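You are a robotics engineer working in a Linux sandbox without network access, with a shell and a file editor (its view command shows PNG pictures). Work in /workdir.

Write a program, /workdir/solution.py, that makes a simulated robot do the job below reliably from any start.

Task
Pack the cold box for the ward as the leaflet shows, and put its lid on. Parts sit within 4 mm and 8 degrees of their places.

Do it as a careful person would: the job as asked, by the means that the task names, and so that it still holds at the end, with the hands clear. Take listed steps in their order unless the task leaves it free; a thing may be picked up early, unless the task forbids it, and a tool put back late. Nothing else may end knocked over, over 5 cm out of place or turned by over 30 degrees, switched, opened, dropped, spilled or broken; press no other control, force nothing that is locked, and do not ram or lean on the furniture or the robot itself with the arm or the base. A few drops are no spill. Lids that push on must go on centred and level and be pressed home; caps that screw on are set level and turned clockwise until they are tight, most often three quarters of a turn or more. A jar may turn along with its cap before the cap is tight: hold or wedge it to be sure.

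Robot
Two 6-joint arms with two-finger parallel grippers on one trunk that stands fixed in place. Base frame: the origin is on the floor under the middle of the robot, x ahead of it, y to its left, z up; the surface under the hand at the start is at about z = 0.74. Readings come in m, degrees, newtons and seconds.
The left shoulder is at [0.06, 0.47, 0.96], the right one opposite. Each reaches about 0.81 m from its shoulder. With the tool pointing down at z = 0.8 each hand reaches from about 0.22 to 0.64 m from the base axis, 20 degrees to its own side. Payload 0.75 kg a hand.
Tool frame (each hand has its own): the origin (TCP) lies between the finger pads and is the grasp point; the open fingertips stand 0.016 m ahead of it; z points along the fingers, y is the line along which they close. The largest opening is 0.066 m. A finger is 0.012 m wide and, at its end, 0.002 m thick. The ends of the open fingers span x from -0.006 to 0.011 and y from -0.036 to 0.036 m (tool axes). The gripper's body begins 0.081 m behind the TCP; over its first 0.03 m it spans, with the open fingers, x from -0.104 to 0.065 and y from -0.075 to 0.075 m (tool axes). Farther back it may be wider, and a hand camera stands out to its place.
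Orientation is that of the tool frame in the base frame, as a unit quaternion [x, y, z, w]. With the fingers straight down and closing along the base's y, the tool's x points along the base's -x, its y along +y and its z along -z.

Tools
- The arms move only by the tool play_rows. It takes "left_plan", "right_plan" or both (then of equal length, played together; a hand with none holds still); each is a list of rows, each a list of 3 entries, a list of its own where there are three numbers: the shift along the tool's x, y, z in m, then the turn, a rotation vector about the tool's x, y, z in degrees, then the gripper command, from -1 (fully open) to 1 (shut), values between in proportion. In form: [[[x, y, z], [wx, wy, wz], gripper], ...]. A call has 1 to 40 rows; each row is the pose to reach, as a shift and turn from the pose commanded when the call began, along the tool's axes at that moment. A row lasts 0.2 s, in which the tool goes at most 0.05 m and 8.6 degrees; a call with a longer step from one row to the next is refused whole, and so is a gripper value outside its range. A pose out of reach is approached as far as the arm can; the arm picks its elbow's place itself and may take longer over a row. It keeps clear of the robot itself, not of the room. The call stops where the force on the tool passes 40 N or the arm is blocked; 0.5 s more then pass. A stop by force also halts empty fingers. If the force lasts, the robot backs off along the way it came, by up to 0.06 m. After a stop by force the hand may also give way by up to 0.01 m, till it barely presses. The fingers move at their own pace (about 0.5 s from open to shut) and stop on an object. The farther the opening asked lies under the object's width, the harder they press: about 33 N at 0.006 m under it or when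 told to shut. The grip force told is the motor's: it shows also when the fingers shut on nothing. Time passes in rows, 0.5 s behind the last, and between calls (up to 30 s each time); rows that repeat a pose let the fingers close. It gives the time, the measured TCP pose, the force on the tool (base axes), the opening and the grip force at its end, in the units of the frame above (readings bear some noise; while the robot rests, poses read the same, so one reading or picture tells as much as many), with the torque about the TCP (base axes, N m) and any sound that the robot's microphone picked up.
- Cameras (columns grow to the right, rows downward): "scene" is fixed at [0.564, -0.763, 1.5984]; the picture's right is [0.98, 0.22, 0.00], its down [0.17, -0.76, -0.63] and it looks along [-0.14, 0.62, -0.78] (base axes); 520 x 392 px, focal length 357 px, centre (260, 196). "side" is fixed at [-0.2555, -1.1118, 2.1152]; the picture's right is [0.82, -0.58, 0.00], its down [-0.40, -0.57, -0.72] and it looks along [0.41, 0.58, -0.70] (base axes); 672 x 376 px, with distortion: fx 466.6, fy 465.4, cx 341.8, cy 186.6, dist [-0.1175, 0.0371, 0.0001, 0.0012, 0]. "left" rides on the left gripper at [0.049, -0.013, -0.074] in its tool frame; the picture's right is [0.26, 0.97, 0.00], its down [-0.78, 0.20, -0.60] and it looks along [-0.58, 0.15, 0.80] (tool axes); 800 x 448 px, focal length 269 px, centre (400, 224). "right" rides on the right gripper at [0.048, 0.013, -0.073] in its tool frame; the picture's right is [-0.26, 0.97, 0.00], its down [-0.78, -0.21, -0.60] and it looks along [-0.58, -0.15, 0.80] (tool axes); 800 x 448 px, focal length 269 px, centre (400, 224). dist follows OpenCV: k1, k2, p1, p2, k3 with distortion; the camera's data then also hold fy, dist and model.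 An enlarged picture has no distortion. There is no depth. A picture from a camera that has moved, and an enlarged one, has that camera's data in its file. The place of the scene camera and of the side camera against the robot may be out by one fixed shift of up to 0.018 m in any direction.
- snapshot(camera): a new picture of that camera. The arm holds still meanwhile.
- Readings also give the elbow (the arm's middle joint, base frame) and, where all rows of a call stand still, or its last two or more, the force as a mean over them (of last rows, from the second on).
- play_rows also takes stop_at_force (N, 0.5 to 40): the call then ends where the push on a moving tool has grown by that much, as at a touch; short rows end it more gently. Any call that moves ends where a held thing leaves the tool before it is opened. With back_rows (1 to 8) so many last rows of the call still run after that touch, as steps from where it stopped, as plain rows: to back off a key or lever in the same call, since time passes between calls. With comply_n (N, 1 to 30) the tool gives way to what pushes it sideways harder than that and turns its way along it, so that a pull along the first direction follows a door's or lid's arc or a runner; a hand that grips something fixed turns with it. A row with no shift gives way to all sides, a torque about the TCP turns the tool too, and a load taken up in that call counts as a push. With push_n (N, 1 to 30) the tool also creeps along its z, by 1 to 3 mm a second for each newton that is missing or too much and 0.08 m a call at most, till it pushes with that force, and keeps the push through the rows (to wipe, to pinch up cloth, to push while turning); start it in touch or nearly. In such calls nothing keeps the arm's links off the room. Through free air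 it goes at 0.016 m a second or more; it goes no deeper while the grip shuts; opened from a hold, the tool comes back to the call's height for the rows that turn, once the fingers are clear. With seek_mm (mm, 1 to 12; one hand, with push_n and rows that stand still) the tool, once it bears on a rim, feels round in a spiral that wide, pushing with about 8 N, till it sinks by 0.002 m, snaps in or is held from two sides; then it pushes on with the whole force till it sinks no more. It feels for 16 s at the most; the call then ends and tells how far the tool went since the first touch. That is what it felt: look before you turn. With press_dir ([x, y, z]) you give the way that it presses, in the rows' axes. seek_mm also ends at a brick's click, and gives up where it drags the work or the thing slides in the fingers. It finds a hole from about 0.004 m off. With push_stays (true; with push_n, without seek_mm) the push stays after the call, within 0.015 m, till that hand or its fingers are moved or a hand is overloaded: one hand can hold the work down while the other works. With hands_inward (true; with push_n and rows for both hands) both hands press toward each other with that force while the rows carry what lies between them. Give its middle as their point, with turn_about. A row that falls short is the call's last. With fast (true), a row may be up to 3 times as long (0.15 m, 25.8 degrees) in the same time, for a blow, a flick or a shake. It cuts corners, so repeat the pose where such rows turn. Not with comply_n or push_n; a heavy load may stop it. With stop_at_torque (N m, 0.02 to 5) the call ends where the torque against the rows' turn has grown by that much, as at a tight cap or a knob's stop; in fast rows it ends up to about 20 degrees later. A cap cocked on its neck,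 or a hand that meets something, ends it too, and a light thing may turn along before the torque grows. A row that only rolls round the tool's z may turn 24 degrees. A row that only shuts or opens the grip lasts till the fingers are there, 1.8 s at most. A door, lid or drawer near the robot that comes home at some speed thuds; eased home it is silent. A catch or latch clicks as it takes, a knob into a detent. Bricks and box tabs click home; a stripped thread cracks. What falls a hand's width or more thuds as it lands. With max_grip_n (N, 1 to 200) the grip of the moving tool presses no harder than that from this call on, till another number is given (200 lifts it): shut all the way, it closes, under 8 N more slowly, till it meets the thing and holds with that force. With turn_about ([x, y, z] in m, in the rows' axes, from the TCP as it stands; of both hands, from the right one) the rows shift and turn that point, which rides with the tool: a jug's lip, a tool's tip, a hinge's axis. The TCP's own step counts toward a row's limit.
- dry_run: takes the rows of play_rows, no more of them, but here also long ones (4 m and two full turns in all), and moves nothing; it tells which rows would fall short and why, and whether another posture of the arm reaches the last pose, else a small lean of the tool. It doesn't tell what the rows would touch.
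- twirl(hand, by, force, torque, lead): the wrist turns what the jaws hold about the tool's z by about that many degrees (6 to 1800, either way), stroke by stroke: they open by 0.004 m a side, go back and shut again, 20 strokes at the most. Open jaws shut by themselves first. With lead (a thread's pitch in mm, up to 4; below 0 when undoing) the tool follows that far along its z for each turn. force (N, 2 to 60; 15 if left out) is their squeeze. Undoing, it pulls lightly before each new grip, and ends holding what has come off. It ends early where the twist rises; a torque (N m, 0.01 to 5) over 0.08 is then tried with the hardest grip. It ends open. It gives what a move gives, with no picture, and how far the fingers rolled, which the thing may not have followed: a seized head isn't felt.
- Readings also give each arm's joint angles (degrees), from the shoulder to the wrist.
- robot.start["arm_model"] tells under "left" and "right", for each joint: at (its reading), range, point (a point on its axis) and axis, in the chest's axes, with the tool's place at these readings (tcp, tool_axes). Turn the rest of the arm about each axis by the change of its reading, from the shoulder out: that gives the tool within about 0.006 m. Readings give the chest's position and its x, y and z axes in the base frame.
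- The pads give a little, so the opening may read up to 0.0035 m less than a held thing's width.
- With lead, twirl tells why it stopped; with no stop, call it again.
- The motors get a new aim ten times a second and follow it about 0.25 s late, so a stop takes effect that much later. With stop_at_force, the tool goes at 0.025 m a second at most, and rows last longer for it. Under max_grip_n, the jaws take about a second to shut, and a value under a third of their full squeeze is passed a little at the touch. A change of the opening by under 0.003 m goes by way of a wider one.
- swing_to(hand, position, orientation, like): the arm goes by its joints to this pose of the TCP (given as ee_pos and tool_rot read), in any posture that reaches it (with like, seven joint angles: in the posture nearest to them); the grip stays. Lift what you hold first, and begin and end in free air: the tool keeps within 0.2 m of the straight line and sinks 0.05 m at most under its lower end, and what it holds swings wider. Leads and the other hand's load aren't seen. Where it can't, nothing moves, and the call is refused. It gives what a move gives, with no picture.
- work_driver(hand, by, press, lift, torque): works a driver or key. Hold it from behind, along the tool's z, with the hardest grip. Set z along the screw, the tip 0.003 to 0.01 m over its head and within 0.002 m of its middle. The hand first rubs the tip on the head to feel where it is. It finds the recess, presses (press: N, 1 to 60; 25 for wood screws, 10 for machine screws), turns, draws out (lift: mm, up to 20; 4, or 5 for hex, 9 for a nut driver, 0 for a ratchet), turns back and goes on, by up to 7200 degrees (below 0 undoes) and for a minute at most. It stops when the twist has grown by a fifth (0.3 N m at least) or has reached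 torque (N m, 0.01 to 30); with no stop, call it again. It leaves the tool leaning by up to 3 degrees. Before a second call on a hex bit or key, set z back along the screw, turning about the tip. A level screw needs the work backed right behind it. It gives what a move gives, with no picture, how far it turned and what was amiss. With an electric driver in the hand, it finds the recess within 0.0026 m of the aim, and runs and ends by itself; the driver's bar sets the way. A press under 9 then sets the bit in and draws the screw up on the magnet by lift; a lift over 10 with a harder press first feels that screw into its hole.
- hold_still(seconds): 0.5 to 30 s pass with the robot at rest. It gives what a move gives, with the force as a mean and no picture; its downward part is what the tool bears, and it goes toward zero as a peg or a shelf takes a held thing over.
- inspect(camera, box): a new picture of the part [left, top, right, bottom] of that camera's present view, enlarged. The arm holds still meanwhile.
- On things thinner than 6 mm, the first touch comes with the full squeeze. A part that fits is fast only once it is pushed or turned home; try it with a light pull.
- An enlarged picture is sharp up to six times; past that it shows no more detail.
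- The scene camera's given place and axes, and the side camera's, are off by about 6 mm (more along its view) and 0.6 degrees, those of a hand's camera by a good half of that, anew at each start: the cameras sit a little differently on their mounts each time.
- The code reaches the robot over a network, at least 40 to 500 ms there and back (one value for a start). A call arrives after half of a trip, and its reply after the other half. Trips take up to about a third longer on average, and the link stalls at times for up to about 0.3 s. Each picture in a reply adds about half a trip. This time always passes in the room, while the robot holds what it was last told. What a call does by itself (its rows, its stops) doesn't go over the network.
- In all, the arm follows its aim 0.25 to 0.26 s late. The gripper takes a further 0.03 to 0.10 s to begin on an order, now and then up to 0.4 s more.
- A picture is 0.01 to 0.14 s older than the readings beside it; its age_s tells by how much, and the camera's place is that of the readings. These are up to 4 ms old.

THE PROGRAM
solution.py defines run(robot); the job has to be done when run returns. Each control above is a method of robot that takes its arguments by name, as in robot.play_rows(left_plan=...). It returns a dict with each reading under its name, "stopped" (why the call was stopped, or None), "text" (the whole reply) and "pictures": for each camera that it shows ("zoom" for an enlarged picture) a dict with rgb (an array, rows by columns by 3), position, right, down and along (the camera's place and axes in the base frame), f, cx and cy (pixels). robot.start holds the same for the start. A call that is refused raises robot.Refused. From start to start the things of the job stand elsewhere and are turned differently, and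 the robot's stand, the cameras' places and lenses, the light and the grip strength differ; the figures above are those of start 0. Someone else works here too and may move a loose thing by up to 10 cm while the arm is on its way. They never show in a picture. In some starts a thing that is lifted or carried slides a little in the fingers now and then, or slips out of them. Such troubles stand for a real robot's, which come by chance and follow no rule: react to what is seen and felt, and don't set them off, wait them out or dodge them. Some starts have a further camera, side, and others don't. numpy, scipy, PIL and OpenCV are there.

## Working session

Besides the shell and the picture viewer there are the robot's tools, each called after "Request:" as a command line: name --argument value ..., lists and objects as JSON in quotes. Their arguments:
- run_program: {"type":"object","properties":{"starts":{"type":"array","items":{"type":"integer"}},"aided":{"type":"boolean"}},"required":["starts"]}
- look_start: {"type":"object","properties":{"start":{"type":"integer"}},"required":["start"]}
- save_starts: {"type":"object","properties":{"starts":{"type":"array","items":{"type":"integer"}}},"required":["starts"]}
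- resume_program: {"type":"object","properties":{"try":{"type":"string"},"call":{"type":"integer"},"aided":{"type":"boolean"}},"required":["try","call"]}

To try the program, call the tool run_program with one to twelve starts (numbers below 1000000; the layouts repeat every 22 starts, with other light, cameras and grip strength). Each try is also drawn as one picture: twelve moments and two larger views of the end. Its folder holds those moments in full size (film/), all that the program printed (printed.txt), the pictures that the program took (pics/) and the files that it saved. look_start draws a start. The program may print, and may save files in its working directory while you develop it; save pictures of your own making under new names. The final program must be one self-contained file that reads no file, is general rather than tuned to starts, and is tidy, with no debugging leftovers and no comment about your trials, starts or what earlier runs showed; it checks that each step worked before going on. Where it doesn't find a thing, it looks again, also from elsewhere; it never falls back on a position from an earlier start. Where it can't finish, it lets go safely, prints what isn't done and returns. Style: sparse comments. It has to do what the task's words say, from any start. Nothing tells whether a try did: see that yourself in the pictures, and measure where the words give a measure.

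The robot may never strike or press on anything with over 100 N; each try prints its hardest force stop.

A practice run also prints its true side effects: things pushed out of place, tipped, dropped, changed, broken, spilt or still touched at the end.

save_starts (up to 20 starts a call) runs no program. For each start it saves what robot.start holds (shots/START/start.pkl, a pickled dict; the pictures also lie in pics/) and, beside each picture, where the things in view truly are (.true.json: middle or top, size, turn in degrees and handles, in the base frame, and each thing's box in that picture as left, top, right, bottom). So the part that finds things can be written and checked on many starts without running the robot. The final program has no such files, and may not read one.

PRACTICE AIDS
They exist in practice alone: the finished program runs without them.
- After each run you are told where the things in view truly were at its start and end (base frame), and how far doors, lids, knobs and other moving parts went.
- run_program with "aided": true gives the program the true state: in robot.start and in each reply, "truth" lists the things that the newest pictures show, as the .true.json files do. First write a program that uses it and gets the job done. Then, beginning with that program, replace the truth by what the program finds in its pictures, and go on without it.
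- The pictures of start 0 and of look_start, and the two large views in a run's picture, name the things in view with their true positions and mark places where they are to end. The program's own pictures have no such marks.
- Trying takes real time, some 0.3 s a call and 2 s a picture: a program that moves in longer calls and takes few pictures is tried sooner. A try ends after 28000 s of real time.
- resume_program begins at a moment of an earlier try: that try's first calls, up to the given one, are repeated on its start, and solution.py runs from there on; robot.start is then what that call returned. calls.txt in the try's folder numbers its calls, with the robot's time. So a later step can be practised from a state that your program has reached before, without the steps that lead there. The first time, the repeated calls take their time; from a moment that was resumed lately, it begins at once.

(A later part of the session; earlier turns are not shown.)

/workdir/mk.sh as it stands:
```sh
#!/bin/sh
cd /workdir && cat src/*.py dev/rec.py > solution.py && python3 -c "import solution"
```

```bash
cd /workdir && cat src/e_scene.py; ./mk.sh; ls runs | tail -5
```

```text
# ---------------------------------------------------------------- what stands where

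INSERT_PLAY = np.array([0.0025, 0.002])
CELL = 0.01
CELLS = np.stack(np.meshgrid(np.arange(0.15, 0.8, CELL), np.arange(-0.7, 0.7, CELL), [TABLE], indexing="ij"), -1)[:, :, 0]


def average(poses, weights):
    w = np.divide(weights, np.sum(weights))
    return pose(w @ np.array(poses)[:, :3, 3], Rotation.from_matrix(np.array(poses)[:, :3, :3]).mean(w).as_matrix())


class Scene:
    def __init__(self, arms):
        self.arms, self.parts, self.box = arms, [], None
        self.calibration = Calibration(arms)
        self.bare, self.box_info = np.zeros(CELLS.shape[:2]), 0

    def of(self, kind):
        return [p for p in self.parts if p.kind is kind]

    def standing(self, without=()):
        return [p for p in self.parts if p not in without and all(p is not a.held for a in self.arms)]

    def solids(self, without=(), grow=0.0):
        return [S for p in self.standing(without) for S in p.solids(grow)]

    def find_box(self, views):
        found = [(v, F) for v in views for F in spot(v, BOX, level=TABLE, tilt=6)]
        groups = [[(v, G) for v, G in found if gap(F.T, G.T)[0] < 0.08] for _, F in found]
        group = max(groups, key=lambda g: sum(F.count * F.share for _, F in g), default=[])
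        if len(group) < 2:
            return
        self.calibration.box_moved()
        for view, F in sorted(group, key=lambda x: -x[1].count):
            self.calibration.add(view, F)
        for view in views:
            view.arm.place(view)
            F = fit([view], BOX, self.calibration.box, spread(0.02, 0.02, 3, 3), doubt=0.025)
            if F.good(0.6, 90):
                self.calibration.add(view, F)
        for view in views:
            view.arm.place(view)
        self.box = Part(BOX, self.calibration.box)
        self.parts = [self.box] + [p for p in self.parts if p.kind is not BOX]

    def label_side(self, views):
        """Positive where the box's label is on its -y side, negative where on the other."""
        P = np.array([(x, -0.076, z) for x in np.linspace(-0.05, 0.05, 11) for z in np.linspace(0.037, 0.068, 5)])
        votes = 0.0
        for view in views:
            for side in (1, -1):
                W = xf(self.box.T, P * [1, side, 1])
                facing = unit(view.eye - W) @ self.box.T[:3, 1] * -side
                ok = view.sees(W, self.solids([self.box])) & (facing > 0.25)
                if ok.sum() > 15:
                    blue = sample(view.colour("blue"), view.project(W[ok])) > 0.3
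                    votes += side * (facing[ok] * (1 - 2 * blue)).sum() / len(P)
        return votes

    def support(self, kind, T, views, others):
        """How well the pictures bear out a part at this pose, and the pose that they suggest."""
        score, poses, weights = 0.0, [], []
        for view in views:
            if view.sees(xf(T, [kind.centre]), others)[0] or kind.radius > 0.05 and view.inside(xf(T, kind.centre)):
                F = fit([view], kind, T, spread(0.01, 0.003, 2.5, 6), others, 0.009)
                score += F.count * (1 - 0.5 / max(F.share, 0.25))
                if F.good(0.5, 10):
                    poses.append(F.T)
                    weights.append(F.merit / view.depth(xf(T, kind.centre)) ** 2)
        return (score, average(poses, weights)) if poses else (0.0, T)

    def levels(self):
        """Heights other than the table's on which a dropped part may have come to rest."""
        packed = any(p.seat is not None for p in self.of(INSERT))
        tops = [p.T[2, 3] + FOAM for p in self.of(INSERT) + self.of(LID) if p.seat is None][:1]
        return [TABLE + FLOOR + FOAM * packed, TABLE + RIM - 0.004] + tops

    def search(self, kind, views, loads=(), fallen=False):
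        """Adds the missing parts of a kind that the pictures show."""
        others, guesses = self.solids() + list(loads), []

        def possible(T):
            skin = xf(T, kind.skin)
            near = clearance(skin, self.standing())
            return near > -0.009 and (skin[:, 2].min() < TABLE + 0.02 or near < 0.008)

        levels = [TABLE + 0.003] + self.levels() * fallen
        found = [F for v in views for z in levels for F in spot(v, kind, others, z, fallen=fallen) if possible(F.T)]
        for F in sorted(found, key=lambda F: -F.merit):
            if sum(gap(F.T, T)[0] < 0.012 and F.T[:3, 2] @ T[:3, 2] > 0.9 for T in guesses) < 2:
                guesses.append(F.T)
        for score, T in sorted((self.support(kind, T, views, others) for T in guesses), key=lambda x: -x[0]):
            part = Part(kind, T)
            apart = all(norm(part.centre - p.centre) > 0.028 for p in self.of(kind))
            if score > 4 + 200 * kind.radius and apart and len(self.of(kind)) < kind.count:
                self.parts.append(part)
                for view in views:
                    self.read_face(part, view)

    def put_box(self, T):
        self.box.T = T
        for part in self.parts:
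            if part.seat is not None:
                part.T = T @ part.in_box

    def see_box(self, view, loads, doubt):
        """Refits the box, also if it has been moved, and learns from it."""
        box, others, last = self.box, self.solids([self.box]) + loads, self.box.seen
        if last is not None and last.arm is view.arm and np.abs(last.q - view.q).max() < 15:
            F = fit([view], BOX, box.T, spread(0.002, 0.002, 0.7, 0.7), others, 0.007)
            if F.good(0.8, 15) or F.total < 25:
                return self.adopt_box(view, F, F.good(0.8, 15))
        old = BOX.levelled(box.T)
        old[2, 3] = TABLE
        info = spread(doubt, 0.3 * doubt, 70 * doubt, 200 * doubt)
        F = fit([view], BOX, old, info, others, doubt)
        if F.share < 0.7 and F.total > 60:
            fits = [fit([view], BOX, shifted(old, d), info, others, 0.025) for d in ring(0.025, 0, 6)]
            if not any(G.good(0.8, 80) for G in fits):
                fits += spot(view, BOX, loads, TABLE)
            F = best_of(fits + [F])
            F.T = F.T @ rot("z", 180 * (F.T[:3, 0] @ old[:3, 0] < 0))
        if gap(F.T, old)[0] < 0.012:
            self.adopt_box(view, F, F.good(0.7, 60) or F.good(0.85, 30))
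        else:
            self.adopt_box(view, F, (F.good(0.7, 140) or F.good(0.8, 80)) and abs(F.T[2, 3] - TABLE) < 0.009)

    def adopt_box(self, view, F, good):
        if DEBUG: DEBUG("box", view.arm, view, F)
        self.box_info = F.info * good
        if good:
            if gap(F.T, self.box.T)[0] > 0.012:
                self.calibration.box_moved()
            relative = inv(view.T) @ F.T
            if F.count > 120:
                self.calibration.add(view, F)
                view.arm.place(view)
            self.put_box(view.T @ relative)
            self.box.seen = view

    def blur(self, point):
        """How loosely the last picture fixed the box's place at a point, in m."""
        J = np.hstack([np.eye(3), np.cross(np.eye(3), point - xf(self.box.T, BOX.centre)).T])[:2]
        return np.sqrt(np.linalg.eigvalsh(J @ np.linalg.inv(self.box_info + spread(0.004, 0.002, 0.7, 0.7)) @ J.T).max())

    def see_insert(self, part, view, loads):
        """Refits the packed insert; what exceeds its play in the box is put down to the box."""
        flat = self.box.T @ at(*part.in_box[:2, 3], FLOOR, yaw_of(part.in_box))
        info, others = spread(0.002, 0.0012, 0.6, 1.5), self.solids([part]) + loads
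        F = best_of(fit([view], PACKED_INSERT, T, info, others, 0.007) for T in (flat, self.box.T @ part.seat.place))
        if DEBUG: DEBUG("part", view.arm, view, F, part)
        if F.good(0.75, 40):
            seen = inv(self.box.T) @ F.T
            off = xf(seen, (0, 0, FOAM))[:2]
            within = np.clip(off, -INSERT_PLAY, INSERT_PLAY)
            part.in_box = at(*within, FLOOR, np.clip(yaw_of(seen), -2, 2))
            self.put_box(self.box.T @ at(*(off - within), 0))

    def see_packed(self, part, view, loads):
        """Refits a part in its seat, without taking for granted that it sits well."""
        flat = self.box.T @ at(*part.in_box[:2, 3], part.seat.place[2, 3], yaw_of(part.in_box))
        F = fit([view], part.kind, flat, spread(0.004, 0.003, 3, 4), self.solids([part]) + loads, 0.007)
        if DEBUG: DEBUG("part", view.arm, view, F, part)
        if F.good(0.6, 14 + 400 * part.kind.radius):
            part.T, part.in_box, part.seen = F.T, inv(self.box.T) @ F.T, view
        return F.good(0.6, 14 + 400 * part.kind.radius)

    def shows_top(self, part, view):
        """Whether a picture has a small part's colour where its top should be."""
        if part.kind not in TOPS:
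            return False
        colour, P = TOPS[part.kind]
        P = xf(part.T, P)
        P = P[view.sees(P, self.solids(grow=-0.001) + self.loads(view))]
        return len(P) > 7 and view.share(colour, P) > 0.75

    def see_part(self, part, view, loads):
        """Refits a loose part, also if it has been moved."""
        kind, others = part.kind, self.solids([part]) + loads
        rest, tilt = kind.levelled(part.T), 3 if kind.radius > 0.06 else 1.2
        if gap(rest, part.T)[1] > 9:
            rest, tilt = part.T, 5
        F = fit([view], kind, part.T, spread(0.008, 0.004, tilt, 8), others, 0.011, rest)
        if DEBUG: DEBUG("part", view.arm, view, F, part)
        if F.good(0.52 if gap(F.T, part.T)[0] < 0.005 else 0.65, 12 + 300 * kind.radius):
            part.T, part.seen = F.T, view
            self.read_face(part, view)
        elif F.total > 25 and F.share < 0.4:
            self.parts.remove(part)
            self.search(kind, [view], loads)
            if len(self.of(kind)) < kind.count:
                self.parts.append(part)

    def read_face(self, part, view):
        """Turns a part's frame over if a picture has the logger's display, or a pack's long line of print, at its foot."""
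        if part.kind not in FACES:
            return
        length, outward_face, marks = FACES[part.kind]
        T = turned_over(part.T, length)
        facing = unit(view.eye - part.centre) @ T[:3, :3] @ unit(outward_face)
        P = xf(T, marks + np.sign(facing) * outward_face)
        shown = view.sees(P.reshape(-1, 3), self.solids([part], 0.004)).reshape(P.shape[:3]).all((0, 2))
        if abs(facing) < 0.3 or shown.sum() < 2:
            return
        if part.kind is LOGGER:
            wrong = view.share("grey", P[0], 0.2) > 0.5 and view.share("yellow", P[1]) > 0.75
        else:
            upper, lower = np.abs(np.diff(sample(view.rgb[..., 0], view.project(P[:, shown])), 2)).mean((1, 2))
            wrong = upper > 10 + 4 * lower and tilt_of(T) < 135
        if wrong:
            part.T = T

    def loads(self, view):
        """What the hands put between a camera and the scene."""
        solids = [S for a in self.arms if a.held for S in moved(a.tool @ a.hold, a.held.kind.solids, 0.004)]
        return solids + [S for a in self.arms if a is not view.arm for S in a.solids(0.01)]

    def update(self, view, doubt=0.012):
        """Brings the box and the parts near a camera up to date."""
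        loads = self.loads(view)
        if norm(self.box.centre - view.eye) < 0.45:
            self.see_box(view, loads, doubt)
        for part in sorted(self.standing([self.box]), key=lambda p: norm(p.centre - view.eye)):
            if norm(part.centre - view.eye) < 0.3 and view.inside(part.centre):
                if part.seat is None:
                    self.see_part(part, view, loads)
                elif part.kind is INSERT:
                    self.see_insert(part, view, loads)
        if len(self.standing()) == sum(kind.count for kind in KINDS):
            self.map_ground(view)

    def map_ground(self, view):
        """Gathers where the table is bare, and where the boards and its near edge are."""
        P = CELLS.reshape(-1, 3)
        ok = view.inside(P) & (norm(P - view.eye, axis=1) < 0.65)
        ok[ok] = view.sees(P[ok], self.solids(grow=0.008))
        if ok.any():
            rgb = sample(view.smooth, view.project(P[ok]))
            taken = (view.likeness(rgb, "board") > 0.15) | (P[ok, 0] < 0.25) & (rgb.max(1) < 0.45 * view.white[2])
            self.bare[ok.reshape(self.bare.shape)] += (1 - 2.5 * taken) / np.maximum(norm(P[ok] - view.eye, axis=1), 0.25) ** 2

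    def room(self, least):
        """A function that tells how far points are from ground not known to be bare."""
        far = cv2.distanceTransform((self.bare > least).astype(np.uint8), cv2.DIST_L2, 5) * CELL

        def lookup(P):
            i = np.clip(np.rint((P - CELLS[0, 0])[..., :2] / CELL).astype(int), 0, np.subtract(far.shape, 1))
            return far[i[..., 0], i[..., 1]]
        return lookup
028_start307
028_start308
028_start309
030_start298
030_start305
```

Request:
run_program --starts '[305,309,327,331,349,353,310,311,312,313,314,315]'

```text
start 305: the program ran to its end; ended at 539 s after 296 calls; force stops 0; side effects: none; picture: runs/031_start305/film.png
truly, at the start (base frame, m): cold box middle [0.575, 0.0, 0.79], turned -90.0 degrees; vial insert middle [0.646, 0.314, 0.782], turned -96.0 degrees; insulin vial middle [0.368, 0.233, 0.769], turned -57.0 degrees; insulin vial middle [0.434, 0.074, 0.769], turned -54.0 degrees; insulin vial middle [0.656, 0.154, 0.775], turned -74.0 degrees; temperature logger middle [0.422, 0.264, 0.77], turned 165.0 degrees; cool pack middle [0.388, -0.099, 0.777], turned 175.0 degrees; cool pack middle [0.589, -0.477, 0.777], turned -33.0 degrees; cold box lid middle [0.58, -0.219, 0.769], turned 0.0 degrees; cold dose board middle [0.576, 0.238, 0.749], turned -84.0 degrees
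truly, at the end (base frame, m): cold box middle [0.31, -0.004, 0.79], turned -93.0 degrees; vial insert middle [0.311, -0.004, 0.792], turned -93.0 degrees; insulin vial middle [0.342, 0.026, 0.793], turned 142.0 degrees; insulin vial middle [0.283, 0.027, 0.793], turned -86.0 degrees; insulin vial middle [0.339, -0.036, 0.793], turned -123.0 degrees; temperature logger middle [0.279, -0.031, 0.794], turned -93.0 degrees; cool pack middle [0.307, -0.082, 0.793], turned -92.0 degrees; cool pack middle [0.313, 0.075, 0.793], turned 88.0 degrees; cold box lid middle [0.309, -0.004, 0.855], turned 87.0 degrees; cool pack board middle [0.575, -0.275, 0.743], turned -90.0 degrees; cold dose board middle [0.576, 0.238, 0.749], turned -84.0 degrees
The cold box is packed and closed.
calls 296 t 539 cpu 131

start 309: the program ran to its end; ended at 416 s after 254 calls; force stops 0; side effects: none; picture: runs/031_start309/film.png
truly, at the start (base frame, m): cold box middle [0.485, -0.086, 0.79], turned -173.0 degrees; vial insert middle [0.568, 0.215, 0.782], turned -90.0 degrees; insulin vial middle [0.614, 0.417, 0.769], turned 5.0 degrees; insulin vial middle [0.549, 0.069, 0.769], turned -83.0 degrees; insulin vial middle [0.364, 0.257, 0.769], turned 137.0 degrees; temperature logger middle [0.468, 0.061, 0.77], turned -69.0 degrees; cool pack middle [0.536, -0.551, 0.777], turned -49.0 degrees; cool pack middle [0.344, -0.282, 0.777], turned 165.0 degrees; cold box lid middle [0.53, -0.269, 0.769], turned 0.0 degrees; cold dose board middle [0.525, 0.185, 0.749], turned -90.0 degrees; cool pack board middle [0.525, -0.325, 0.743], turned -90.0 degrees
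truly, at the end (base frame, m): cold box middle [0.336, 0.003, 0.79], turned 143.0 degrees; vial insert middle [0.338, 0.002, 0.792], turned 143.0 degrees; insulin vial middle [0.38, 0.009, 0.793], turned -115.0 degrees; insulin vial middle [0.297, -0.004, 0.793], turned -124.0 degrees; temperature logger middle [0.333, 0.044, 0.794], turned 143.0 degrees; cool pack middle [0.274, 0.053, 0.793], turned 143.0 degrees; cool pack middle [0.4, -0.042, 0.793], turned -37.0 degrees; cold box lid middle [0.337, 0.002, 0.855], turned 143.0 degrees; cool pack board middle [0.525, -0.325, 0.743], turned -90.0 degrees
The cold box is packed and closed.
calls 254 t 416 cpu 35

start 327: the program ran to its end; ended at 518 s after 290 calls; force stops 0; side effects: none; picture: runs/031_start327/film.png
truly, at the start (base frame, m): cold box middle [0.575, 0.0, 0.79], turned -90.0 degrees; vial insert middle [0.646, 0.315, 0.782], turned -96.0 degrees; insulin vial middle [0.367, 0.233, 0.769], turned -57.0 degrees; insulin vial middle [0.434, 0.074, 0.769], turned -54.0 degrees; insulin vial middle [0.656, 0.155, 0.775], turned -74.0 degrees; temperature logger middle [0.422, 0.265, 0.77], turned 165.0 degrees; cool pack middle [0.388, -0.099, 0.777], turned 175.0 degrees; cool pack middle [0.589, -0.477, 0.777], turned -33.0 degrees; cold box lid middle [0.58, -0.219, 0.769], turned 0.0 degrees; cool pack board middle [0.575, -0.275, 0.743], turned -90.0 degrees; cold dose board middle [0.576, 0.238, 0.749], turned -84.0 degrees
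truly, at the end (base frame, m): cold box middle [0.311, -0.003, 0.79], turned -92.0 degrees; vial insert middle [0.31, -0.002, 0.792], turned -92.0 degrees; insulin vial middle [0.34, 0.027, 0.793], turned 138.0 degrees; insulin vial middle [0.281, 0.028, 0.793], turned -92.0 degrees; insulin vial middle [0.339, -0.033, 0.793], turned -119.0 degrees; temperature logger middle [0.28, -0.031, 0.794], turned -92.0 degrees; cool pack middle [0.31, -0.081, 0.793], turned -92.0 degrees; cool pack middle [0.312, 0.076, 0.793], turned 88.0 degrees; cold box lid middle [0.31, -0.003, 0.855], turned 88.0 degrees; cool pack board middle [0.575, -0.275, 0.743], turned -90.0 degrees; cold dose board middle [0.576, 0.238, 0.749], turned -84.0 degrees
The cold box is packed and closed.
calls 290 t 518 cpu 111

start 331: the program ran to its end; ended at 589 s after 305 calls; force stops 0; side effects: none; picture: runs/031_start331/film.png
truly, at the start (base frame, m): cold box middle [0.485, -0.087, 0.79], turned -173.0 degrees; vial insert middle [0.568, 0.215, 0.782], turned -90.0 degrees; insulin vial middle [0.614, 0.416, 0.769], turned 5.0 degrees; insulin vial middle [0.549, 0.069, 0.769], turned -83.0 degrees; insulin vial middle [0.364, 0.256, 0.769], turned 137.0 degrees; temperature logger middle [0.468, 0.061, 0.77], turned -69.0 degrees; cool pack middle [0.536, -0.551, 0.777], turned -49.0 degrees; cool pack middle [0.343, -0.282, 0.777], turned 165.0 degrees; cold box lid middle [0.53, -0.269, 0.769], turned 0.0 degrees; cold dose board middle [0.525, 0.185, 0.749], turned -90.0 degrees; cool pack board middle [0.525, -0.325, 0.743], turned -90.0 degrees
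truly, at the end (base frame, m): cold box middle [0.344, -0.045, 0.79], turned -159.0 degrees; vial insert middle [0.345, -0.047, 0.792], turned -159.0 degrees; insulin vial middle [0.363, -0.008, 0.793], turned -57.0 degrees; insulin vial middle [0.384, -0.065, 0.793], turned -95.0 degrees; insulin vial middle [0.329, -0.086, 0.793], turned 174.0 degrees; cool pack middle [0.419, -0.016, 0.793], turned -159.0 degrees; cool pack middle [0.272, -0.072, 0.793], turned -159.0 degrees; cold box lid middle [0.345, -0.046, 0.855], turned 21.0 degrees; cool pack board middle [0.525, -0.325, 0.743], turned -90.0 degrees
The cold box is packed and closed.
calls 305 t 589 cpu 44

start 349: the program ran to its end; ended at 531 s after 298 calls; force stops 0; side effects: none; picture: runs/031_start349/film.png
truly, at the start (base frame, m): cold box middle [0.575, 0.0, 0.79], turned -90.0 degrees; vial insert middle [0.646, 0.314, 0.782], turned -96.0 degrees; insulin vial middle [0.368, 0.233, 0.769], turned -57.0 degrees; insulin vial middle [0.434, 0.074, 0.769], turned -54.0 degrees; insulin vial middle [0.656, 0.154, 0.775], turned -74.0 degrees; temperature logger middle [0.422, 0.264, 0.77], turned 165.0 degrees; cool pack middle [0.388, -0.099, 0.777], turned 175.0 degrees; cool pack middle [0.589, -0.477, 0.777], turned -33.0 degrees; cold box lid middle [0.58, -0.219, 0.769], turned 0.0 degrees; cold dose board middle [0.576, 0.238, 0.749], turned -84.0 degrees; cool pack board middle [0.575, -0.275, 0.743], turned -90.0 degrees
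truly, at the end (base frame, m): cold box middle [0.31, -0.002, 0.79], turned -93.0 degrees; vial insert middle [0.31, -0.003, 0.792], turned -93.0 degrees; insulin vial middle [0.282, 0.028, 0.793], turned -56.0 degrees; insulin vial middle [0.341, 0.025, 0.793], turned 113.0 degrees; insulin vial middle [0.339, -0.034, 0.793], turned -26.0 degrees; temperature logger middle [0.28, -0.031, 0.794], turned -93.0 degrees; cool pack middle [0.306, -0.08, 0.793], turned -93.0 degrees; cool pack middle [0.311, 0.078, 0.793], turned 87.0 degrees; cold box lid middle [0.309, -0.001, 0.855], turned 87.0 degrees; cool pack board middle [0.575, -0.275, 0.743], turned -90.0 degrees; cold dose board middle [0.576, 0.238, 0.749], turned -84.0 degrees
The cold box is packed and closed.
calls 298 t 531 cpu 113

start 353: the program ran to its end; ended at 408 s after 256 calls; force stops 0; side effects: none; picture: runs/031_start353/film.png
truly, at the start (base frame, m): cold box middle [0.485, -0.087, 0.79], turned -173.0 degrees; vial insert middle [0.568, 0.215, 0.782], turned -90.0 degrees; insulin vial middle [0.614, 0.416, 0.769], turned 5.0 degrees; insulin vial middle [0.549, 0.069, 0.769], turned -83.0 degrees; insulin vial middle [0.364, 0.256, 0.769], turned 137.0 degrees; temperature logger middle [0.468, 0.061, 0.77], turned -69.0 degrees; cool pack middle [0.536, -0.551, 0.777], turned -49.0 degrees; cool pack middle [0.343, -0.282, 0.777], turned 165.0 degrees; cold box lid middle [0.53, -0.269, 0.769], turned 0.0 degrees; cool pack board middle [0.525, -0.325, 0.743], turned -90.0 degrees; cold dose board middle [0.525, 0.185, 0.749], turned -90.0 degrees; cold box leaflet middle [0.777, -0.012, 0.873], turned -84.0 degrees
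truly, at the end (base frame, m): cold box middle [0.339, -0.037, 0.79], turned -149.0 degrees; vial insert middle [0.339, -0.036, 0.792], turned -149.0 degrees; insulin vial middle [0.349, 0.004, 0.793], turned -45.0 degrees; insulin vial middle [0.329, -0.077, 0.793], turned -106.0 degrees; insulin vial middle [0.38, -0.047, 0.793], turned -157.0 degrees; temperature logger middle [0.297, -0.026, 0.794], turned -148.0 degrees; cool pack middle [0.408, 0.003, 0.793], turned 32.0 degrees; cool pack middle [0.272, -0.076, 0.793], turned -149.0 degrees; cold box lid middle [0.34, -0.037, 0.855], turned 31.0 degrees; cool pack board middle [0.525, -0.325, 0.743], turned -90.0 degrees
The cold box is packed and closed.
calls 256 t 408 cpu 34

start 310: the program ran to its end; ended at 509 s after 287 calls; force stops 0; side effects: none; picture: runs/031_start310/film.png
truly, at the start (base frame, m): cold box middle [0.529, 0.055, 0.79], turned -89.0 degrees; vial insert middle [0.592, 0.326, 0.782], turned -9.0 degrees; insulin vial middle [0.335, 0.384, 0.769], turned 129.0 degrees; insulin vial middle [0.609, 0.202, 0.775], turned -49.0 degrees; insulin vial middle [0.376, -0.02, 0.769], turned -83.0 degrees; temperature logger middle [0.405, 0.04, 0.77], turned 38.0 degrees; cool pack middle [0.489, -0.43, 0.777], turned 126.0 degrees; cool pack middle [0.588, -0.352, 0.783], turned -7.0 degrees; cold box lid middle [0.53, -0.169, 0.769], turned 0.0 degrees; cold dose board middle [0.525, 0.285, 0.749], turned -90.0 degrees; cool pack board middle [0.525, -0.225, 0.743], turned -90.0 degrees
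truly, at the end (base frame, m): cold box middle [0.311, 0.009, 0.79], turned -102.0 degrees; vial insert middle [0.312, 0.008, 0.792], turned -102.0 degrees; insulin vial middle [0.29, 0.044, 0.793], turned -108.0 degrees; temperature logger middle [0.276, -0.014, 0.794], turned 78.0 degrees; cool pack middle [0.295, -0.069, 0.793], turned -102.0 degrees; cool pack middle [0.325, 0.087, 0.793], turned 78.0 degrees; cold box lid middle [0.311, 0.009, 0.855], turned 78.0 degrees; cold dose board middle [0.525, 0.285, 0.749], turned -90.0 degrees; cool pack board middle [0.525, -0.225, 0.743], turned -90.0 degrees
The cold box is packed and closed.
calls 287 t 509 cpu 87

start 311: the program ran to its end; ended at 498 s after 285 calls; force stops 0; side effects: none; picture: runs/031_start311/film.png
truly, at the start (base frame, m): cold box middle [0.575, 0.1, 0.79], turned -90.0 degrees; vial insert middle [0.647, 0.494, 0.776], turned 174.0 degrees; insulin vial middle [0.415, 0.403, 0.755], turned 83.0 degrees; insulin vial middle [0.421, 0.303, 0.769], turned 133.0 degrees; insulin vial middle [0.541, 0.252, 0.775], turned -155.0 degrees; temperature logger middle [0.447, 0.109, 0.77], turned 132.0 degrees; cool pack middle [0.405, -0.079, 0.777], turned 144.0 degrees; cool pack middle [0.521, -0.28, 0.783], turned -113.0 degrees; cold box lid middle [0.58, -0.119, 0.769], turned 0.0 degrees; cold dose board middle [0.575, 0.335, 0.749], turned -90.0 degrees; cool pack board middle [0.575, -0.175, 0.743], turned -90.0 degrees
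truly, at the end (base frame, m): cold box middle [0.307, 0.05, 0.79], turned -89.0 degrees; vial insert middle [0.306, 0.05, 0.792], turned -89.0 degrees; insulin vial middle [0.335, 0.081, 0.793], turned -170.0 degrees; insulin vial middle [0.336, 0.021, 0.793], turned 149.0 degrees; insulin vial middle [0.274, 0.078, 0.793], turned -148.0 degrees; temperature logger middle [0.277, 0.02, 0.794], turned -89.0 degrees; cool pack middle [0.309, 0.13, 0.793], turned 91.0 degrees; cool pack middle [0.309, -0.027, 0.793], turned -89.0 degrees; cold box lid middle [0.306, 0.049, 0.855], turned 91.0 degrees; cold dose board middle [0.575, 0.335, 0.749], turned -90.0 degrees
The cold box is packed and closed.
calls 285 t 498 cpu 56

start 312: the program ran to its end; ended at 1217 s after 552 calls; force stops 0; side effects: none; picture: runs/031_start312/film.png
truly, at the start (base frame, m): cold box middle [0.587, 0.051, 0.79], turned -176.0 degrees; vial insert middle [0.652, 0.267, 0.782], turned 85.0 degrees; insulin vial middle [0.459, 0.184, 0.769], turned -62.0 degrees; insulin vial middle [0.423, 0.433, 0.769], turned -125.0 degrees; insulin vial middle [0.394, 0.268, 0.769], turned 139.0 degrees; temperature logger middle [0.445, -0.014, 0.77], turned -16.0 degrees; cool pack middle [0.631, -0.235, 0.783], turned 166.0 degrees; cool pack middle [0.601, -0.429, 0.777], turned 75.0 degrees; cold box lid middle [0.464, -0.158, 0.769], turned 171.0 degrees
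truly, at the end (base frame, m): cold box middle [0.562, 0.006, 0.79], turned -176.0 degrees; vial insert middle [0.652, 0.267, 0.782], turned 85.0 degrees; insulin vial middle [0.459, 0.184, 0.769], turned -62.0 degrees; insulin vial middle [0.423, 0.433, 0.769], turned -125.0 degrees; insulin vial middle [0.394, 0.268, 0.769], turned 139.0 degrees; temperature logger middle [0.367, 0.203, 0.77], turned -180.0 degrees; cool pack middle [0.281, 0.041, 0.777], turned -149.0 degrees; cool pack middle [0.381, -0.437, 0.777], turned 31.0 degrees; cold box lid middle [0.464, -0.158, 0.769], turned 171.0 degrees; cold dose board middle [0.589, 0.308, 0.749], turned -91.0 degrees; cool pack board middle [0.559, -0.233, 0.743], turned -90.0 degrees
Stopped: the cool pack cannot be brought to its place. Not in place: cool pack, cool pack, vial insert, vial, vial, vial, logger, lid.
calls 552 t 1217 cpu 741

start 313: the program ran to its end; ended at 507 s after 299 calls; force stops 0; side effects: none; picture: runs/031_start313/film.png
truly, at the start (base frame, m): cold box middle [0.575, 0.1, 0.79], turned -95.0 degrees; vial insert middle [0.642, 0.45, 0.781], turned 32.0 degrees; insulin vial middle [0.422, 0.382, 0.755], turned 88.0 degrees; insulin vial middle [0.433, 0.49, 0.769], turned -143.0 degrees; insulin vial middle [0.432, 0.115, 0.769], turned 126.0 degrees; temperature logger middle [0.446, 0.028, 0.77], turned 154.0 degrees; cool pack middle [0.634, -0.302, 0.783], turned 2.0 degrees; cool pack middle [0.54, -0.379, 0.777], turned -49.0 degrees; cold box lid middle [0.58, -0.119, 0.769], turned 0.0 degrees; cool pack board middle [0.575, -0.175, 0.743], turned -90.0 degrees
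truly, at the end (base frame, m): cold box middle [0.314, 0.007, 0.79], turned -93.0 degrees; vial insert middle [0.315, 0.008, 0.792], turned -94.0 degrees; insulin vial middle [0.342, -0.025, 0.793], turned 169.0 degrees; insulin vial middle [0.347, 0.035, 0.793], turned 36.0 degrees; insulin vial middle [0.288, 0.039, 0.793], turned 116.0 degrees; temperature logger middle [0.284, -0.021, 0.794], turned -93.0 degrees; cool pack middle [0.318, 0.085, 0.793], turned 87.0 degrees; cool pack middle [0.311, -0.071, 0.793], turned 87.0 degrees; cold box lid middle [0.313, 0.007, 0.855], turned 87.0 degrees; cold dose board middle [0.579, 0.336, 0.749], turned -88.0 degrees
The cold box is packed and closed.
calls 299 t 507 cpu 68

start 314: the program ran to its end; ended at 383 s after 162 calls; force stops 0; side effects: none; picture: runs/031_start314/film.png
truly, at the start (base frame, m): cold box middle [0.521, 0.14, 0.79], turned -178.0 degrees; vial insert middle [0.651, 0.406, 0.782], turned 66.0 degrees; insulin vial middle [0.369, 0.297, 0.769], turned 68.0 degrees; insulin vial middle [0.447, 0.318, 0.755], turned 93.0 degrees; insulin vial middle [0.676, 0.183, 0.769], turned 71.0 degrees; temperature logger middle [0.628, 0.293, 0.776], turned 10.0 degrees; cool pack middle [0.408, -0.053, 0.777], turned 150.0 degrees; cool pack middle [0.608, -0.257, 0.783], turned -115.0 degrees; cold box lid middle [0.58, -0.119, 0.769], turned 0.0 degrees; cold dose board middle [0.598, 0.334, 0.749], turned -88.0 degrees
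truly, at the end (base frame, m): cold box middle [0.329, 0.046, 0.79], turned -133.0 degrees; vial insert middle [0.651, 0.406, 0.782], turned 66.0 degrees; insulin vial middle [0.369, 0.297, 0.769], turned 68.0 degrees; insulin vial middle [0.447, 0.318, 0.755], turned 93.0 degrees; insulin vial middle [0.676, 0.183, 0.769], turned 71.0 degrees; temperature logger middle [0.628, 0.293, 0.776], turned 10.0 degrees; cool pack middle [0.436, -0.076, 0.755], turned 155.0 degrees; cool pack middle [0.276, -0.01, 0.793], turned 47.0 degrees; cold box lid middle [0.587, -0.12, 0.769], turned -2.0 degrees; cold dose board middle [0.598, 0.334, 0.749], turned -88.0 degrees
Stopped: the cool pack cannot be brought to its place. Not in place: cool pack, vial insert, vial, vial, vial, logger, lid.
calls 162 t 382 cpu 50

start 315: the program ran to its end; ended at 529 s after 304 calls; force stops 0; side effects: none; picture: runs/031_start315/film.png
truly, at the start (base frame, m): cold box middle [0.537, -0.058, 0.79], turned 173.0 degrees; vial insert middle [0.601, 0.289, 0.782], turned 92.0 degrees; insulin vial middle [0.472, 0.359, 0.769], turned -148.0 degrees; insulin vial middle [0.371, -0.02, 0.769], turned -92.0 degrees; insulin vial middle [0.367, 0.299, 0.755], turned 77.0 degrees; temperature logger middle [0.308, 0.216, 0.77], turned -51.0 degrees; cool pack middle [0.505, -0.375, 0.783], turned -90.0 degrees; cool pack middle [0.595, -0.563, 0.777], turned 47.0 degrees; cold box lid middle [0.519, -0.27, 0.769], turned -177.0 degrees; cold dose board middle [0.517, 0.195, 0.749], turned -95.0 degrees; cool pack board middle [0.525, -0.325, 0.743], turned -90.0 degrees
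truly, at the end (base frame, m): cold box middle [0.338, -0.009, 0.79], turned 171.0 degrees; vial insert middle [0.339, -0.009, 0.792], turned 170.0 degrees; insulin vial middle [0.373, 0.014, 0.793], turned 127.0 degrees; insulin vial middle [0.364, -0.045, 0.793], turned -147.0 degrees; temperature logger middle [0.315, 0.026, 0.794], turned 171.0 degrees; cool pack middle [0.417, -0.02, 0.793], turned 171.0 degrees; cool pack middle [0.262, 0.005, 0.793], turned -9.0 degrees; cold box lid middle [0.338, -0.01, 0.855], turned 171.0 degrees; cool pack board middle [0.525, -0.325, 0.743], turned -90.0 degrees; cold dose board middle [0.516, 0.195, 0.749], turned -95.0 degrees
The cold box is packed and closed.
calls 304 t 529 cpu 95
```

```bash
cd /workdir && grep -E "MOVE|BOXPLAN|SLIP|STOPPED|grasp|down|SEATED|TEXT" runs/031_start312/debug.txt | cut -c1-170 | head -90
```

```text
 21 BOXPLAN left > [0.33 0.04] yaw -162, in way ['logger'] fixed []
 21 MOVE logger left at [ 0.441 -0.016  0.771] a0 p-15 c5.1 > [0.37 0.2 ] tilt 0 yaw 0 t=44
 26   grasp err [0.8 -0.6 -0.7 mm 0.3 0.1 -0.0 deg]
 34   down [-1.0 -0.5 -0.2 mm -0.2 0.2 -0.1 deg]
 37 BOXPLAN left > [0.33 0.04] yaw -161, in way [] fixed []
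 37 MOVE cold box left at [0.585 0.046 0.791] a14 p15 c0.7 > [0.33 0.04] tilt 0 yaw -161 t=102
 39 BOXPLAN left > [0.33 0.04] yaw -161, in way [] fixed []
 39 MOVE cold box left at [0.575 0.026 0.79 ] a9 p15 c1.0 > [0.33 0.04] tilt 0 yaw -161 t=112
 41 BOXPLAN right > [0.33 0.  ] yaw 168, in way ['lid'] fixed []
 41 BOXPLAN right > [0.33 0.  ] yaw 168, in way ['lid'] fixed ['lid']
 41 BOXPLAN right > [0.33 0.  ] yaw 168, in way ['lid'] fixed ['lid', 'lid']
 41 BOXPLAN right > [0.33 0.  ] yaw 168, in way ['lid'] fixed ['lid', 'lid', 'lid']
 41 BOXPLAN right > [0.33 0.  ] yaw 168, in way ['lid'] fixed ['lid', 'lid', 'lid', 'lid']
 41 BOXPLAN right > [0.33 0.  ] yaw 168, in way ['lid'] fixed ['lid', 'lid', 'lid', 'lid', 'lid']
 41 BOXPLAN right > [0.33 0.  ] yaw 168, in way ['lid'] fixed ['lid', 'lid', 'lid', 'lid', 'lid', 'lid']
 41 BOXPLAN right > [0.33 0.  ] yaw 168, in way ['lid'] fixed ['lid', 'lid', 'lid', 'lid', 'lid', 'lid', 'lid']
 41 BOXPLAN right > [0.33 0.  ] yaw 168, in way ['lid'] fixed ['lid', 'lid', 'lid', 'lid', 'lid', 'lid', 'lid', 'lid']
 41 MOVE cool pack right at [ 0.592 -0.433  0.779] a20 p0 c9.3 > [ 0.46 -0.44] tilt 0 yaw 59 t=122
 46   grasp err [-0.7 0.7 0.7 mm 0.0 -0.2 0.2 deg]
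 53   down [3.1 -3.4 2.1 mm -0.8 -0.4 -0.4 deg]
 56 MOVE cool pack right at [ 0.463 -0.439  0.78 ] a20 p0 c9.0 > [ 0.46 -0.44] tilt 0 yaw 59 t=180
 60   grasp err [1.3 0.5 0.8 mm 0.1 -0.2 -0.1 deg]
 67   down [4.7 -5.4 3.6 mm -1.0 -1.0 -0.2 deg]
 70 MOVE cool pack right at [ 0.465 -0.438  0.782] a20 p0 c9.0 > [ 0.46 -0.44] tilt 0 yaw 59 t=206
 74   grasp err [-0.4 -0.9 -0.3 mm -0.0 -0.2 -0.1 deg]
 81   down [2.4 -4.5 3.3 mm -0.8 -0.5 -0.1 deg]
 84 MOVE cool pack right at [ 0.464 -0.44   0.781] a20 p0 c9.0 > [ 0.46 -0.44] tilt 0 yaw 59 t=232
 89   grasp err [0.2 -1.2 0.7 mm 0.2 0.0 0.3 deg]
 96   down [1.2 -3.0 1.7 mm -0.8 -0.3 -0.2 deg]
 99 MOVE cool pack right at [ 0.463 -0.44   0.78 ] a20 p0 c9.0 > [ 0.46 -0.44] tilt 0 yaw 59 t=258
103   grasp err [-0.1 -0.9 -1.3 mm 0.0 -0.3 -0.1 deg]
110   down [3.6 -4.4 2.9 mm -1.0 -0.8 0.1 deg]
113 MOVE cool pack right at [ 0.466 -0.439  0.781] a20 p0 c9.0 > [ 0.46 -0.44] tilt 0 yaw 59 t=282
117   grasp err [1.3 -0.4 -0.3 mm -0.1 0.4 0.3 deg]
124   down [2.8 -2.8 3.3 mm -0.6 -0.7 0.2 deg]
149 BOXPLAN right > [0.33 0.  ] yaw 168, in way ['lid'] fixed []
149 BOXPLAN right > [0.33 0.  ] yaw 168, in way ['lid'] fixed ['lid']
149 BOXPLAN right > [0.33 0.  ] yaw 168, in way ['lid'] fixed ['lid', 'lid']
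149 BOXPLAN right > [0.33 0.  ] yaw 168, in way ['lid'] fixed ['lid', 'lid', 'lid']
149 BOXPLAN right > [0.33 0.  ] yaw 168, in way ['lid'] fixed ['lid', 'lid', 'lid', 'lid']
149 BOXPLAN right > [0.33 0.  ] yaw 168, in way ['lid'] fixed ['lid', 'lid', 'lid', 'lid', 'lid']
149 BOXPLAN right > [0.33 0.  ] yaw 168, in way ['lid'] fixed ['lid', 'lid', 'lid', 'lid', 'lid', 'lid']
149 BOXPLAN right > [0.33 0.  ] yaw 168, in way ['lid'] fixed ['lid', 'lid', 'lid', 'lid', 'lid', 'lid', 'lid']
149 BOXPLAN right > [0.33 0.  ] yaw 168, in way ['lid'] fixed ['lid', 'lid', 'lid', 'lid', 'lid', 'lid', 'lid', 'lid']
149 BOXPLAN right > [0.33 0.  ] yaw 168, in way ['lid'] fixed ['lid', 'lid', 'lid', 'lid', 'lid', 'lid', 'lid', 'lid', 'lid']
149 BOXPLAN right > [0.33 0.  ] yaw 168, in way ['lid'] fixed ['lid', 'lid', 'lid', 'lid', 'lid', 'lid', 'lid', 'lid', 'lid', 'lid']
149 BOXPLAN right > [0.33 0.  ] yaw 168, in way ['lid'] fixed ['lid', 'lid', 'lid', 'lid', 'lid', 'lid', 'lid', 'lid', 'lid', 'lid', 'lid']
149 MOVE cool pack right at [ 0.626 -0.241  0.781] a2 p15 c10.1 > [0.37 0.04] tilt 0 yaw 29 t=352
154   grasp err [-0.8 0.5 0.1 mm 0.1 -0.1 0.0 deg]
161   down [3.5 -0.5 0.7 mm 0.3 -0.7 0.0 deg]
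164 MOVE cool pack left at [0.372 0.041 0.778] a18 p0 c9.0 > [0.37 0.04] tilt 0 yaw 29 t=408
170   grasp err [-0.5 -0.4 -0.7 mm -0.0 -0.2 -0.0 deg]
177   down [0.7 -4.7 2.2 mm -1.3 -0.1 0.0 deg]
180 MOVE cool pack left at [0.372 0.037 0.779] a18 p0 c9.0 > [0.37 0.04] tilt 0 yaw 29 t=440
184   grasp err [-0.5 -0.7 -0.5 mm 0.0 0.2 0.2 deg]
189 MOVE cool pack right at [ 0.464 -0.44   0.78 ] a21 p-7 c9.7 > [ 0.37 -0.44] tilt 0 yaw 29 t=457
194   grasp err [-0.0 0.8 0.8 mm 0.1 -0.4 0.1 deg]
201   down [3.1 -1.9 2.7 mm -0.5 -1.1 -0.5 deg]
204 MOVE cool pack right at [ 0.373 -0.44   0.781] a22 p-7 c9.2 > [ 0.37 -0.44] tilt 0 yaw 29 t=489
208   grasp err [-1.1 -0.5 -0.6 mm 0.2 -0.3 -0.2 deg]
215   down [4.2 -1.8 2.4 mm -0.3 -1.0 -0.2 deg]
218 MOVE cool pack right at [ 0.374 -0.44   0.78 ] a22 p-7 c9.2 > [ 0.37 -0.44] tilt 0 yaw 29 t=514
222   grasp err [0.1 -0.7 -1.7 mm -0.0 -0.2 0.2 deg]
229   down [3.5 -1.7 2.5 mm -0.4 -0.8 0.2 deg]
254 BOXPLAN right > [0.33 0.  ] yaw 168, in way ['lid', 'cool pack'] fixed []
254 BOXPLAN right > [0.33 0.  ] yaw 168, in way ['lid', 'cool pack'] fixed ['lid']
254 BOXPLAN right > [0.33 0.  ] yaw 168, in way ['lid', 'cool pack'] fixed ['lid', 'lid']
254 BOXPLAN right > [0.33 0.  ] yaw 168, in way ['lid', 'cool pack'] fixed ['lid', 'lid', 'lid']
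254 BOXPLAN right > [0.33 0.  ] yaw 168, in way ['lid', 'cool pack'] fixed ['lid', 'lid', 'lid', 'lid']
254 BOXPLAN right > [0.33 0.  ] yaw 168, in way ['lid', 'cool pack'] fixed ['lid', 'lid', 'lid', 'lid', 'lid']
254 BOXPLAN right > [0.33 0.  ] yaw 168, in way ['lid', 'cool pack'] fixed ['lid', 'lid', 'lid', 'lid', 'lid', 'lid']
254 BOXPLAN right > [0.33 0.  ] yaw 168, in way ['lid', 'cool pack'] fixed ['lid', 'lid', 'lid', 'lid', 'lid', 'lid', 'lid']
254 BOXPLAN right > [0.33 0.  ] yaw 168, in way ['lid', 'cool pack'] fixed ['lid', 'lid', 'lid', 'lid', 'lid', 'lid', 'lid', 'lid']
254 BOXPLAN right > [0.33 0.  ] yaw 168, in way ['lid', 'cool pack'] fixed ['lid', 'lid', 'lid', 'lid', 'lid', 'lid', 'lid', 'lid', 'lid']
254 BOXPLAN right > [0.33 0.  ] yaw 168, in way ['lid', 'cool pack'] fixed ['lid', 'lid', 'lid', 'lid', 'lid', 'lid', 'lid', 'lid', 'lid', 'lid']
254 BOXPLAN right > [0.33 0.  ] yaw 168, in way ['lid', 'cool pack'] fixed ['lid', 'lid', 'lid', 'lid', 'lid', 'lid', 'lid', 'lid', 'lid', 'lid', 'lid']
254 MOVE cool pack left at [0.372 0.035 0.776] a19 p0 c9.5 > [0.28 0.04] tilt 0 yaw 0 t=582
259   grasp err [0.7 -0.3 0.4 mm -0.1 0.3 0.3 deg]
266   down [2.8 -1.8 1.6 mm -0.5 -0.5 -0.1 deg]
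269 MOVE cool pack left at [0.282 0.039 0.779] a19 p0 c9.0 > [0.28 0.04] tilt 0 yaw 0 t=638
273   grasp err [-0.5 -0.7 0.1 mm -0.1 -0.1 -0.1 deg]
280   down [2.1 -2.9 2.4 mm -0.7 -0.5 -0.1 deg]
283 MOVE cool pack left at [0.282 0.037 0.78 ] a19 p0 c9.0 > [0.28 0.04] tilt 0 yaw 0 t=662
287   grasp err [0.7 0.8 0.4 mm 0.1 -0.1 0.4 deg]
294   down [2.1 -4.3 2.9 mm -0.9 -0.5 -0.1 deg]
297 MOVE cool pack left at [0.281 0.036 0.78 ] a19 p0 c9.0 > [0.28 0.04] tilt 0 yaw 0 t=686
301   grasp err [0.4 -0.9 1.4 mm -0.0 -0.1 -0.0 deg]
308   down [2.6 -3.7 2.7 mm -1.0 -0.5 -0.1 deg]
311 MOVE cool pack left at [0.282 0.037 0.779] a19 p0 c9.0 > [0.28 0.04] tilt 0 yaw 0 t=711
315   grasp err [0.8 -0.5 0.2 mm -0.0 0.2 0.2 deg]
```

```bash
cd /workdir && cat runs/031_start314/debug.txt | cut -c1-170 | tail -90
```

```text
 21 fingers 497 0.9650485436893204 [ 0.0068 -0.0031 -0.0057]
 21 fingers 414 0.9975903614457832 [-0.0003 -0.0033  0.0052]
 21 BOXPLAN left > [0.33 0.04] yaw -134, in way [] fixed []
 21 MOVE cold box left at [0.524 0.135 0.79 ] a14 p0 c0.1 > [0.33 0.04] tilt 0 yaw -134 t=50
 23    box 222 1.00 [-2.2 -1.2 0.7 mm -1.5 -0.7 -0.1 deg]
 26   grasp err [-0.9 -0.9 1.4 mm 0.2 -0.0 0.1 deg]
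 33    box 270 1.00 [1.3 2.7 0.3 mm 1.2 -0.4 -0.2 deg]
 33 BOXPLAN None fixed []
 33 MOVE cool pack right at [ 0.41  -0.055  0.778] a12 p-7 c1.4  t=94
 36    box 65 1.00 [2.9 -6.4 0.6 mm 1.1 -0.3 0.4 deg]
 36    part cool pack 83 0.87 [4.2 3.4 2.4 mm 1.0 1.2 -0.1 deg]
 38   grasp err [-0.2 -0.7 -0.3 mm 0.1 -0.3 0.2 deg]
 41    load 40 0.91 [1.9 0.5 0.2 mm 0.1 -0.5 0.4 deg] open 16.0
 41    box 91 0.95 [0.2 -0.3 0.2 mm 0.1 -0.0 0.0 deg]
 42    STOPPED stopped in row 9 (right hand): the held thing left the tool; the commanded pose is now the measured one
 42 SLIPPED
 46    box 233 1.00 [-0.8 2.9 2.3 mm -0.7 0.1 -0.3 deg]
 46 MOVE cool pack right at [ 0.607 -0.262  0.782] a12 p-7 c2.0  t=126
 48    box 22 1.00 [0.8 -0.4 -0.8 mm -0.3 -0.1 -0.5 deg]
 48    part cool pack 79 0.90 [-3.2 1.4 2.6 mm -0.8 1.0 0.5 deg]
 50   grasp err [-1.0 0.3 0.4 mm -0.0 -0.4 0.4 deg]
 53    load 44 0.92 [2.6 0.5 0.1 mm 0.1 -0.4 0.2 deg] open 16.1
 55    load 44 0.75 [0.2 -0.2 0.2 mm -0.3 -0.1 -0.1 deg] open 16.1
 55    box 191 1.00 [-0.2 -0.7 -1.1 mm -0.3 -0.1 0.1 deg]
 58    load 35 0.69 [-0.0 0.2 0.1 mm 0.1 0.0 -0.1 deg] open 16.1
 58    box 155 1.00 [-1.0 -0.3 1.8 mm 0.1 0.3 0.1 deg]
 58    align [-0.2 -0.9 92.0 mm -0.0 0.4 -0.1 deg] 1.0 
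 60    load 34 0.72 [0.0 0.0 0.0 mm -0.0 -0.0 -0.0 deg] open 16.1
 60    box 148 0.94 [0.2 -0.3 -0.3 mm -0.1 -0.0 0.1 deg]
 60    enter [2.4 -0.0 71.2 mm 0.2 -0.4 -0.3 deg] 2.7 
 62    load 36 0.75 [-0.0 0.0 0.0 mm 0.0 -0.0 0.0 deg] open 16.1
 62    box 103 0.99 [0.0 -0.2 0.1 mm 0.1 -0.1 0.0 deg]
 62    align [2.1 0.7 57.2 mm -0.0 -0.2 -0.4 deg] 2.6 
 64    load 35 0.74 [0.0 0.0 0.0 mm 0.0 0.0 -0.0 deg] open 16.1
 64    box 128 0.99 [-0.1 0.5 0.1 mm 0.1 -0.0 0.0 deg]
 64    align [0.4 -0.3 62.0 mm -0.1 0.1 -0.2 deg] 0.7 
 66    load 44 0.90 [0.1 -0.7 0.4 mm -0.4 0.0 -0.1 deg] open 16.1
 66    box 177 1.00 [0.2 -0.3 -0.4 mm 0.1 -0.0 -0.0 deg]
 66    enter [-0.2 -1.2 40.7 mm -0.3 0.4 -0.1 deg] 1.3 
 67    home [-1.4 -0.2 26.1 mm -0.1 0.3 0.1 deg] 1.5 
 68    home [-1.1 -0.6 11.2 mm -0.2 0.3 0.0 deg] 1.3 
 69    home [-1.5 -0.7 2.3 mm 0.0 0.2 0.1 deg] 1.7 
 70    home [-1.9 -0.7 1.5 mm -0.2 0.3 -0.0 deg] 2.0 
 74    box 289 1.00 [-0.3 0.6 0.1 mm -0.0 0.1 -0.0 deg]
 74    part cool pack 63 0.82 [-1.4 0.1 0.4 mm 0.6 0.5 -0.3 deg]
 74  SEATED cool pack True [76.9 -0.3 53.4] err 1.1 mm 0.8 deg 
 76    box 151 0.98 [0.6 0.7 -0.6 mm 0.3 -0.1 -0.1 deg]
 96 BOXPLAN None fixed []
 98    box 211 0.97 [-1.9 -0.8 0.7 mm -0.0 -0.3 -0.3 deg]
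118 BOXPLAN None fixed []
120    box 211 0.97 [0.1 -0.3 0.1 mm 0.0 -0.1 -0.0 deg]
140 BOXPLAN None fixed []
142    box 206 0.95 [-0.1 0.2 -0.1 mm -0.0 -0.0 0.1 deg]
162 BOXPLAN None fixed []
```

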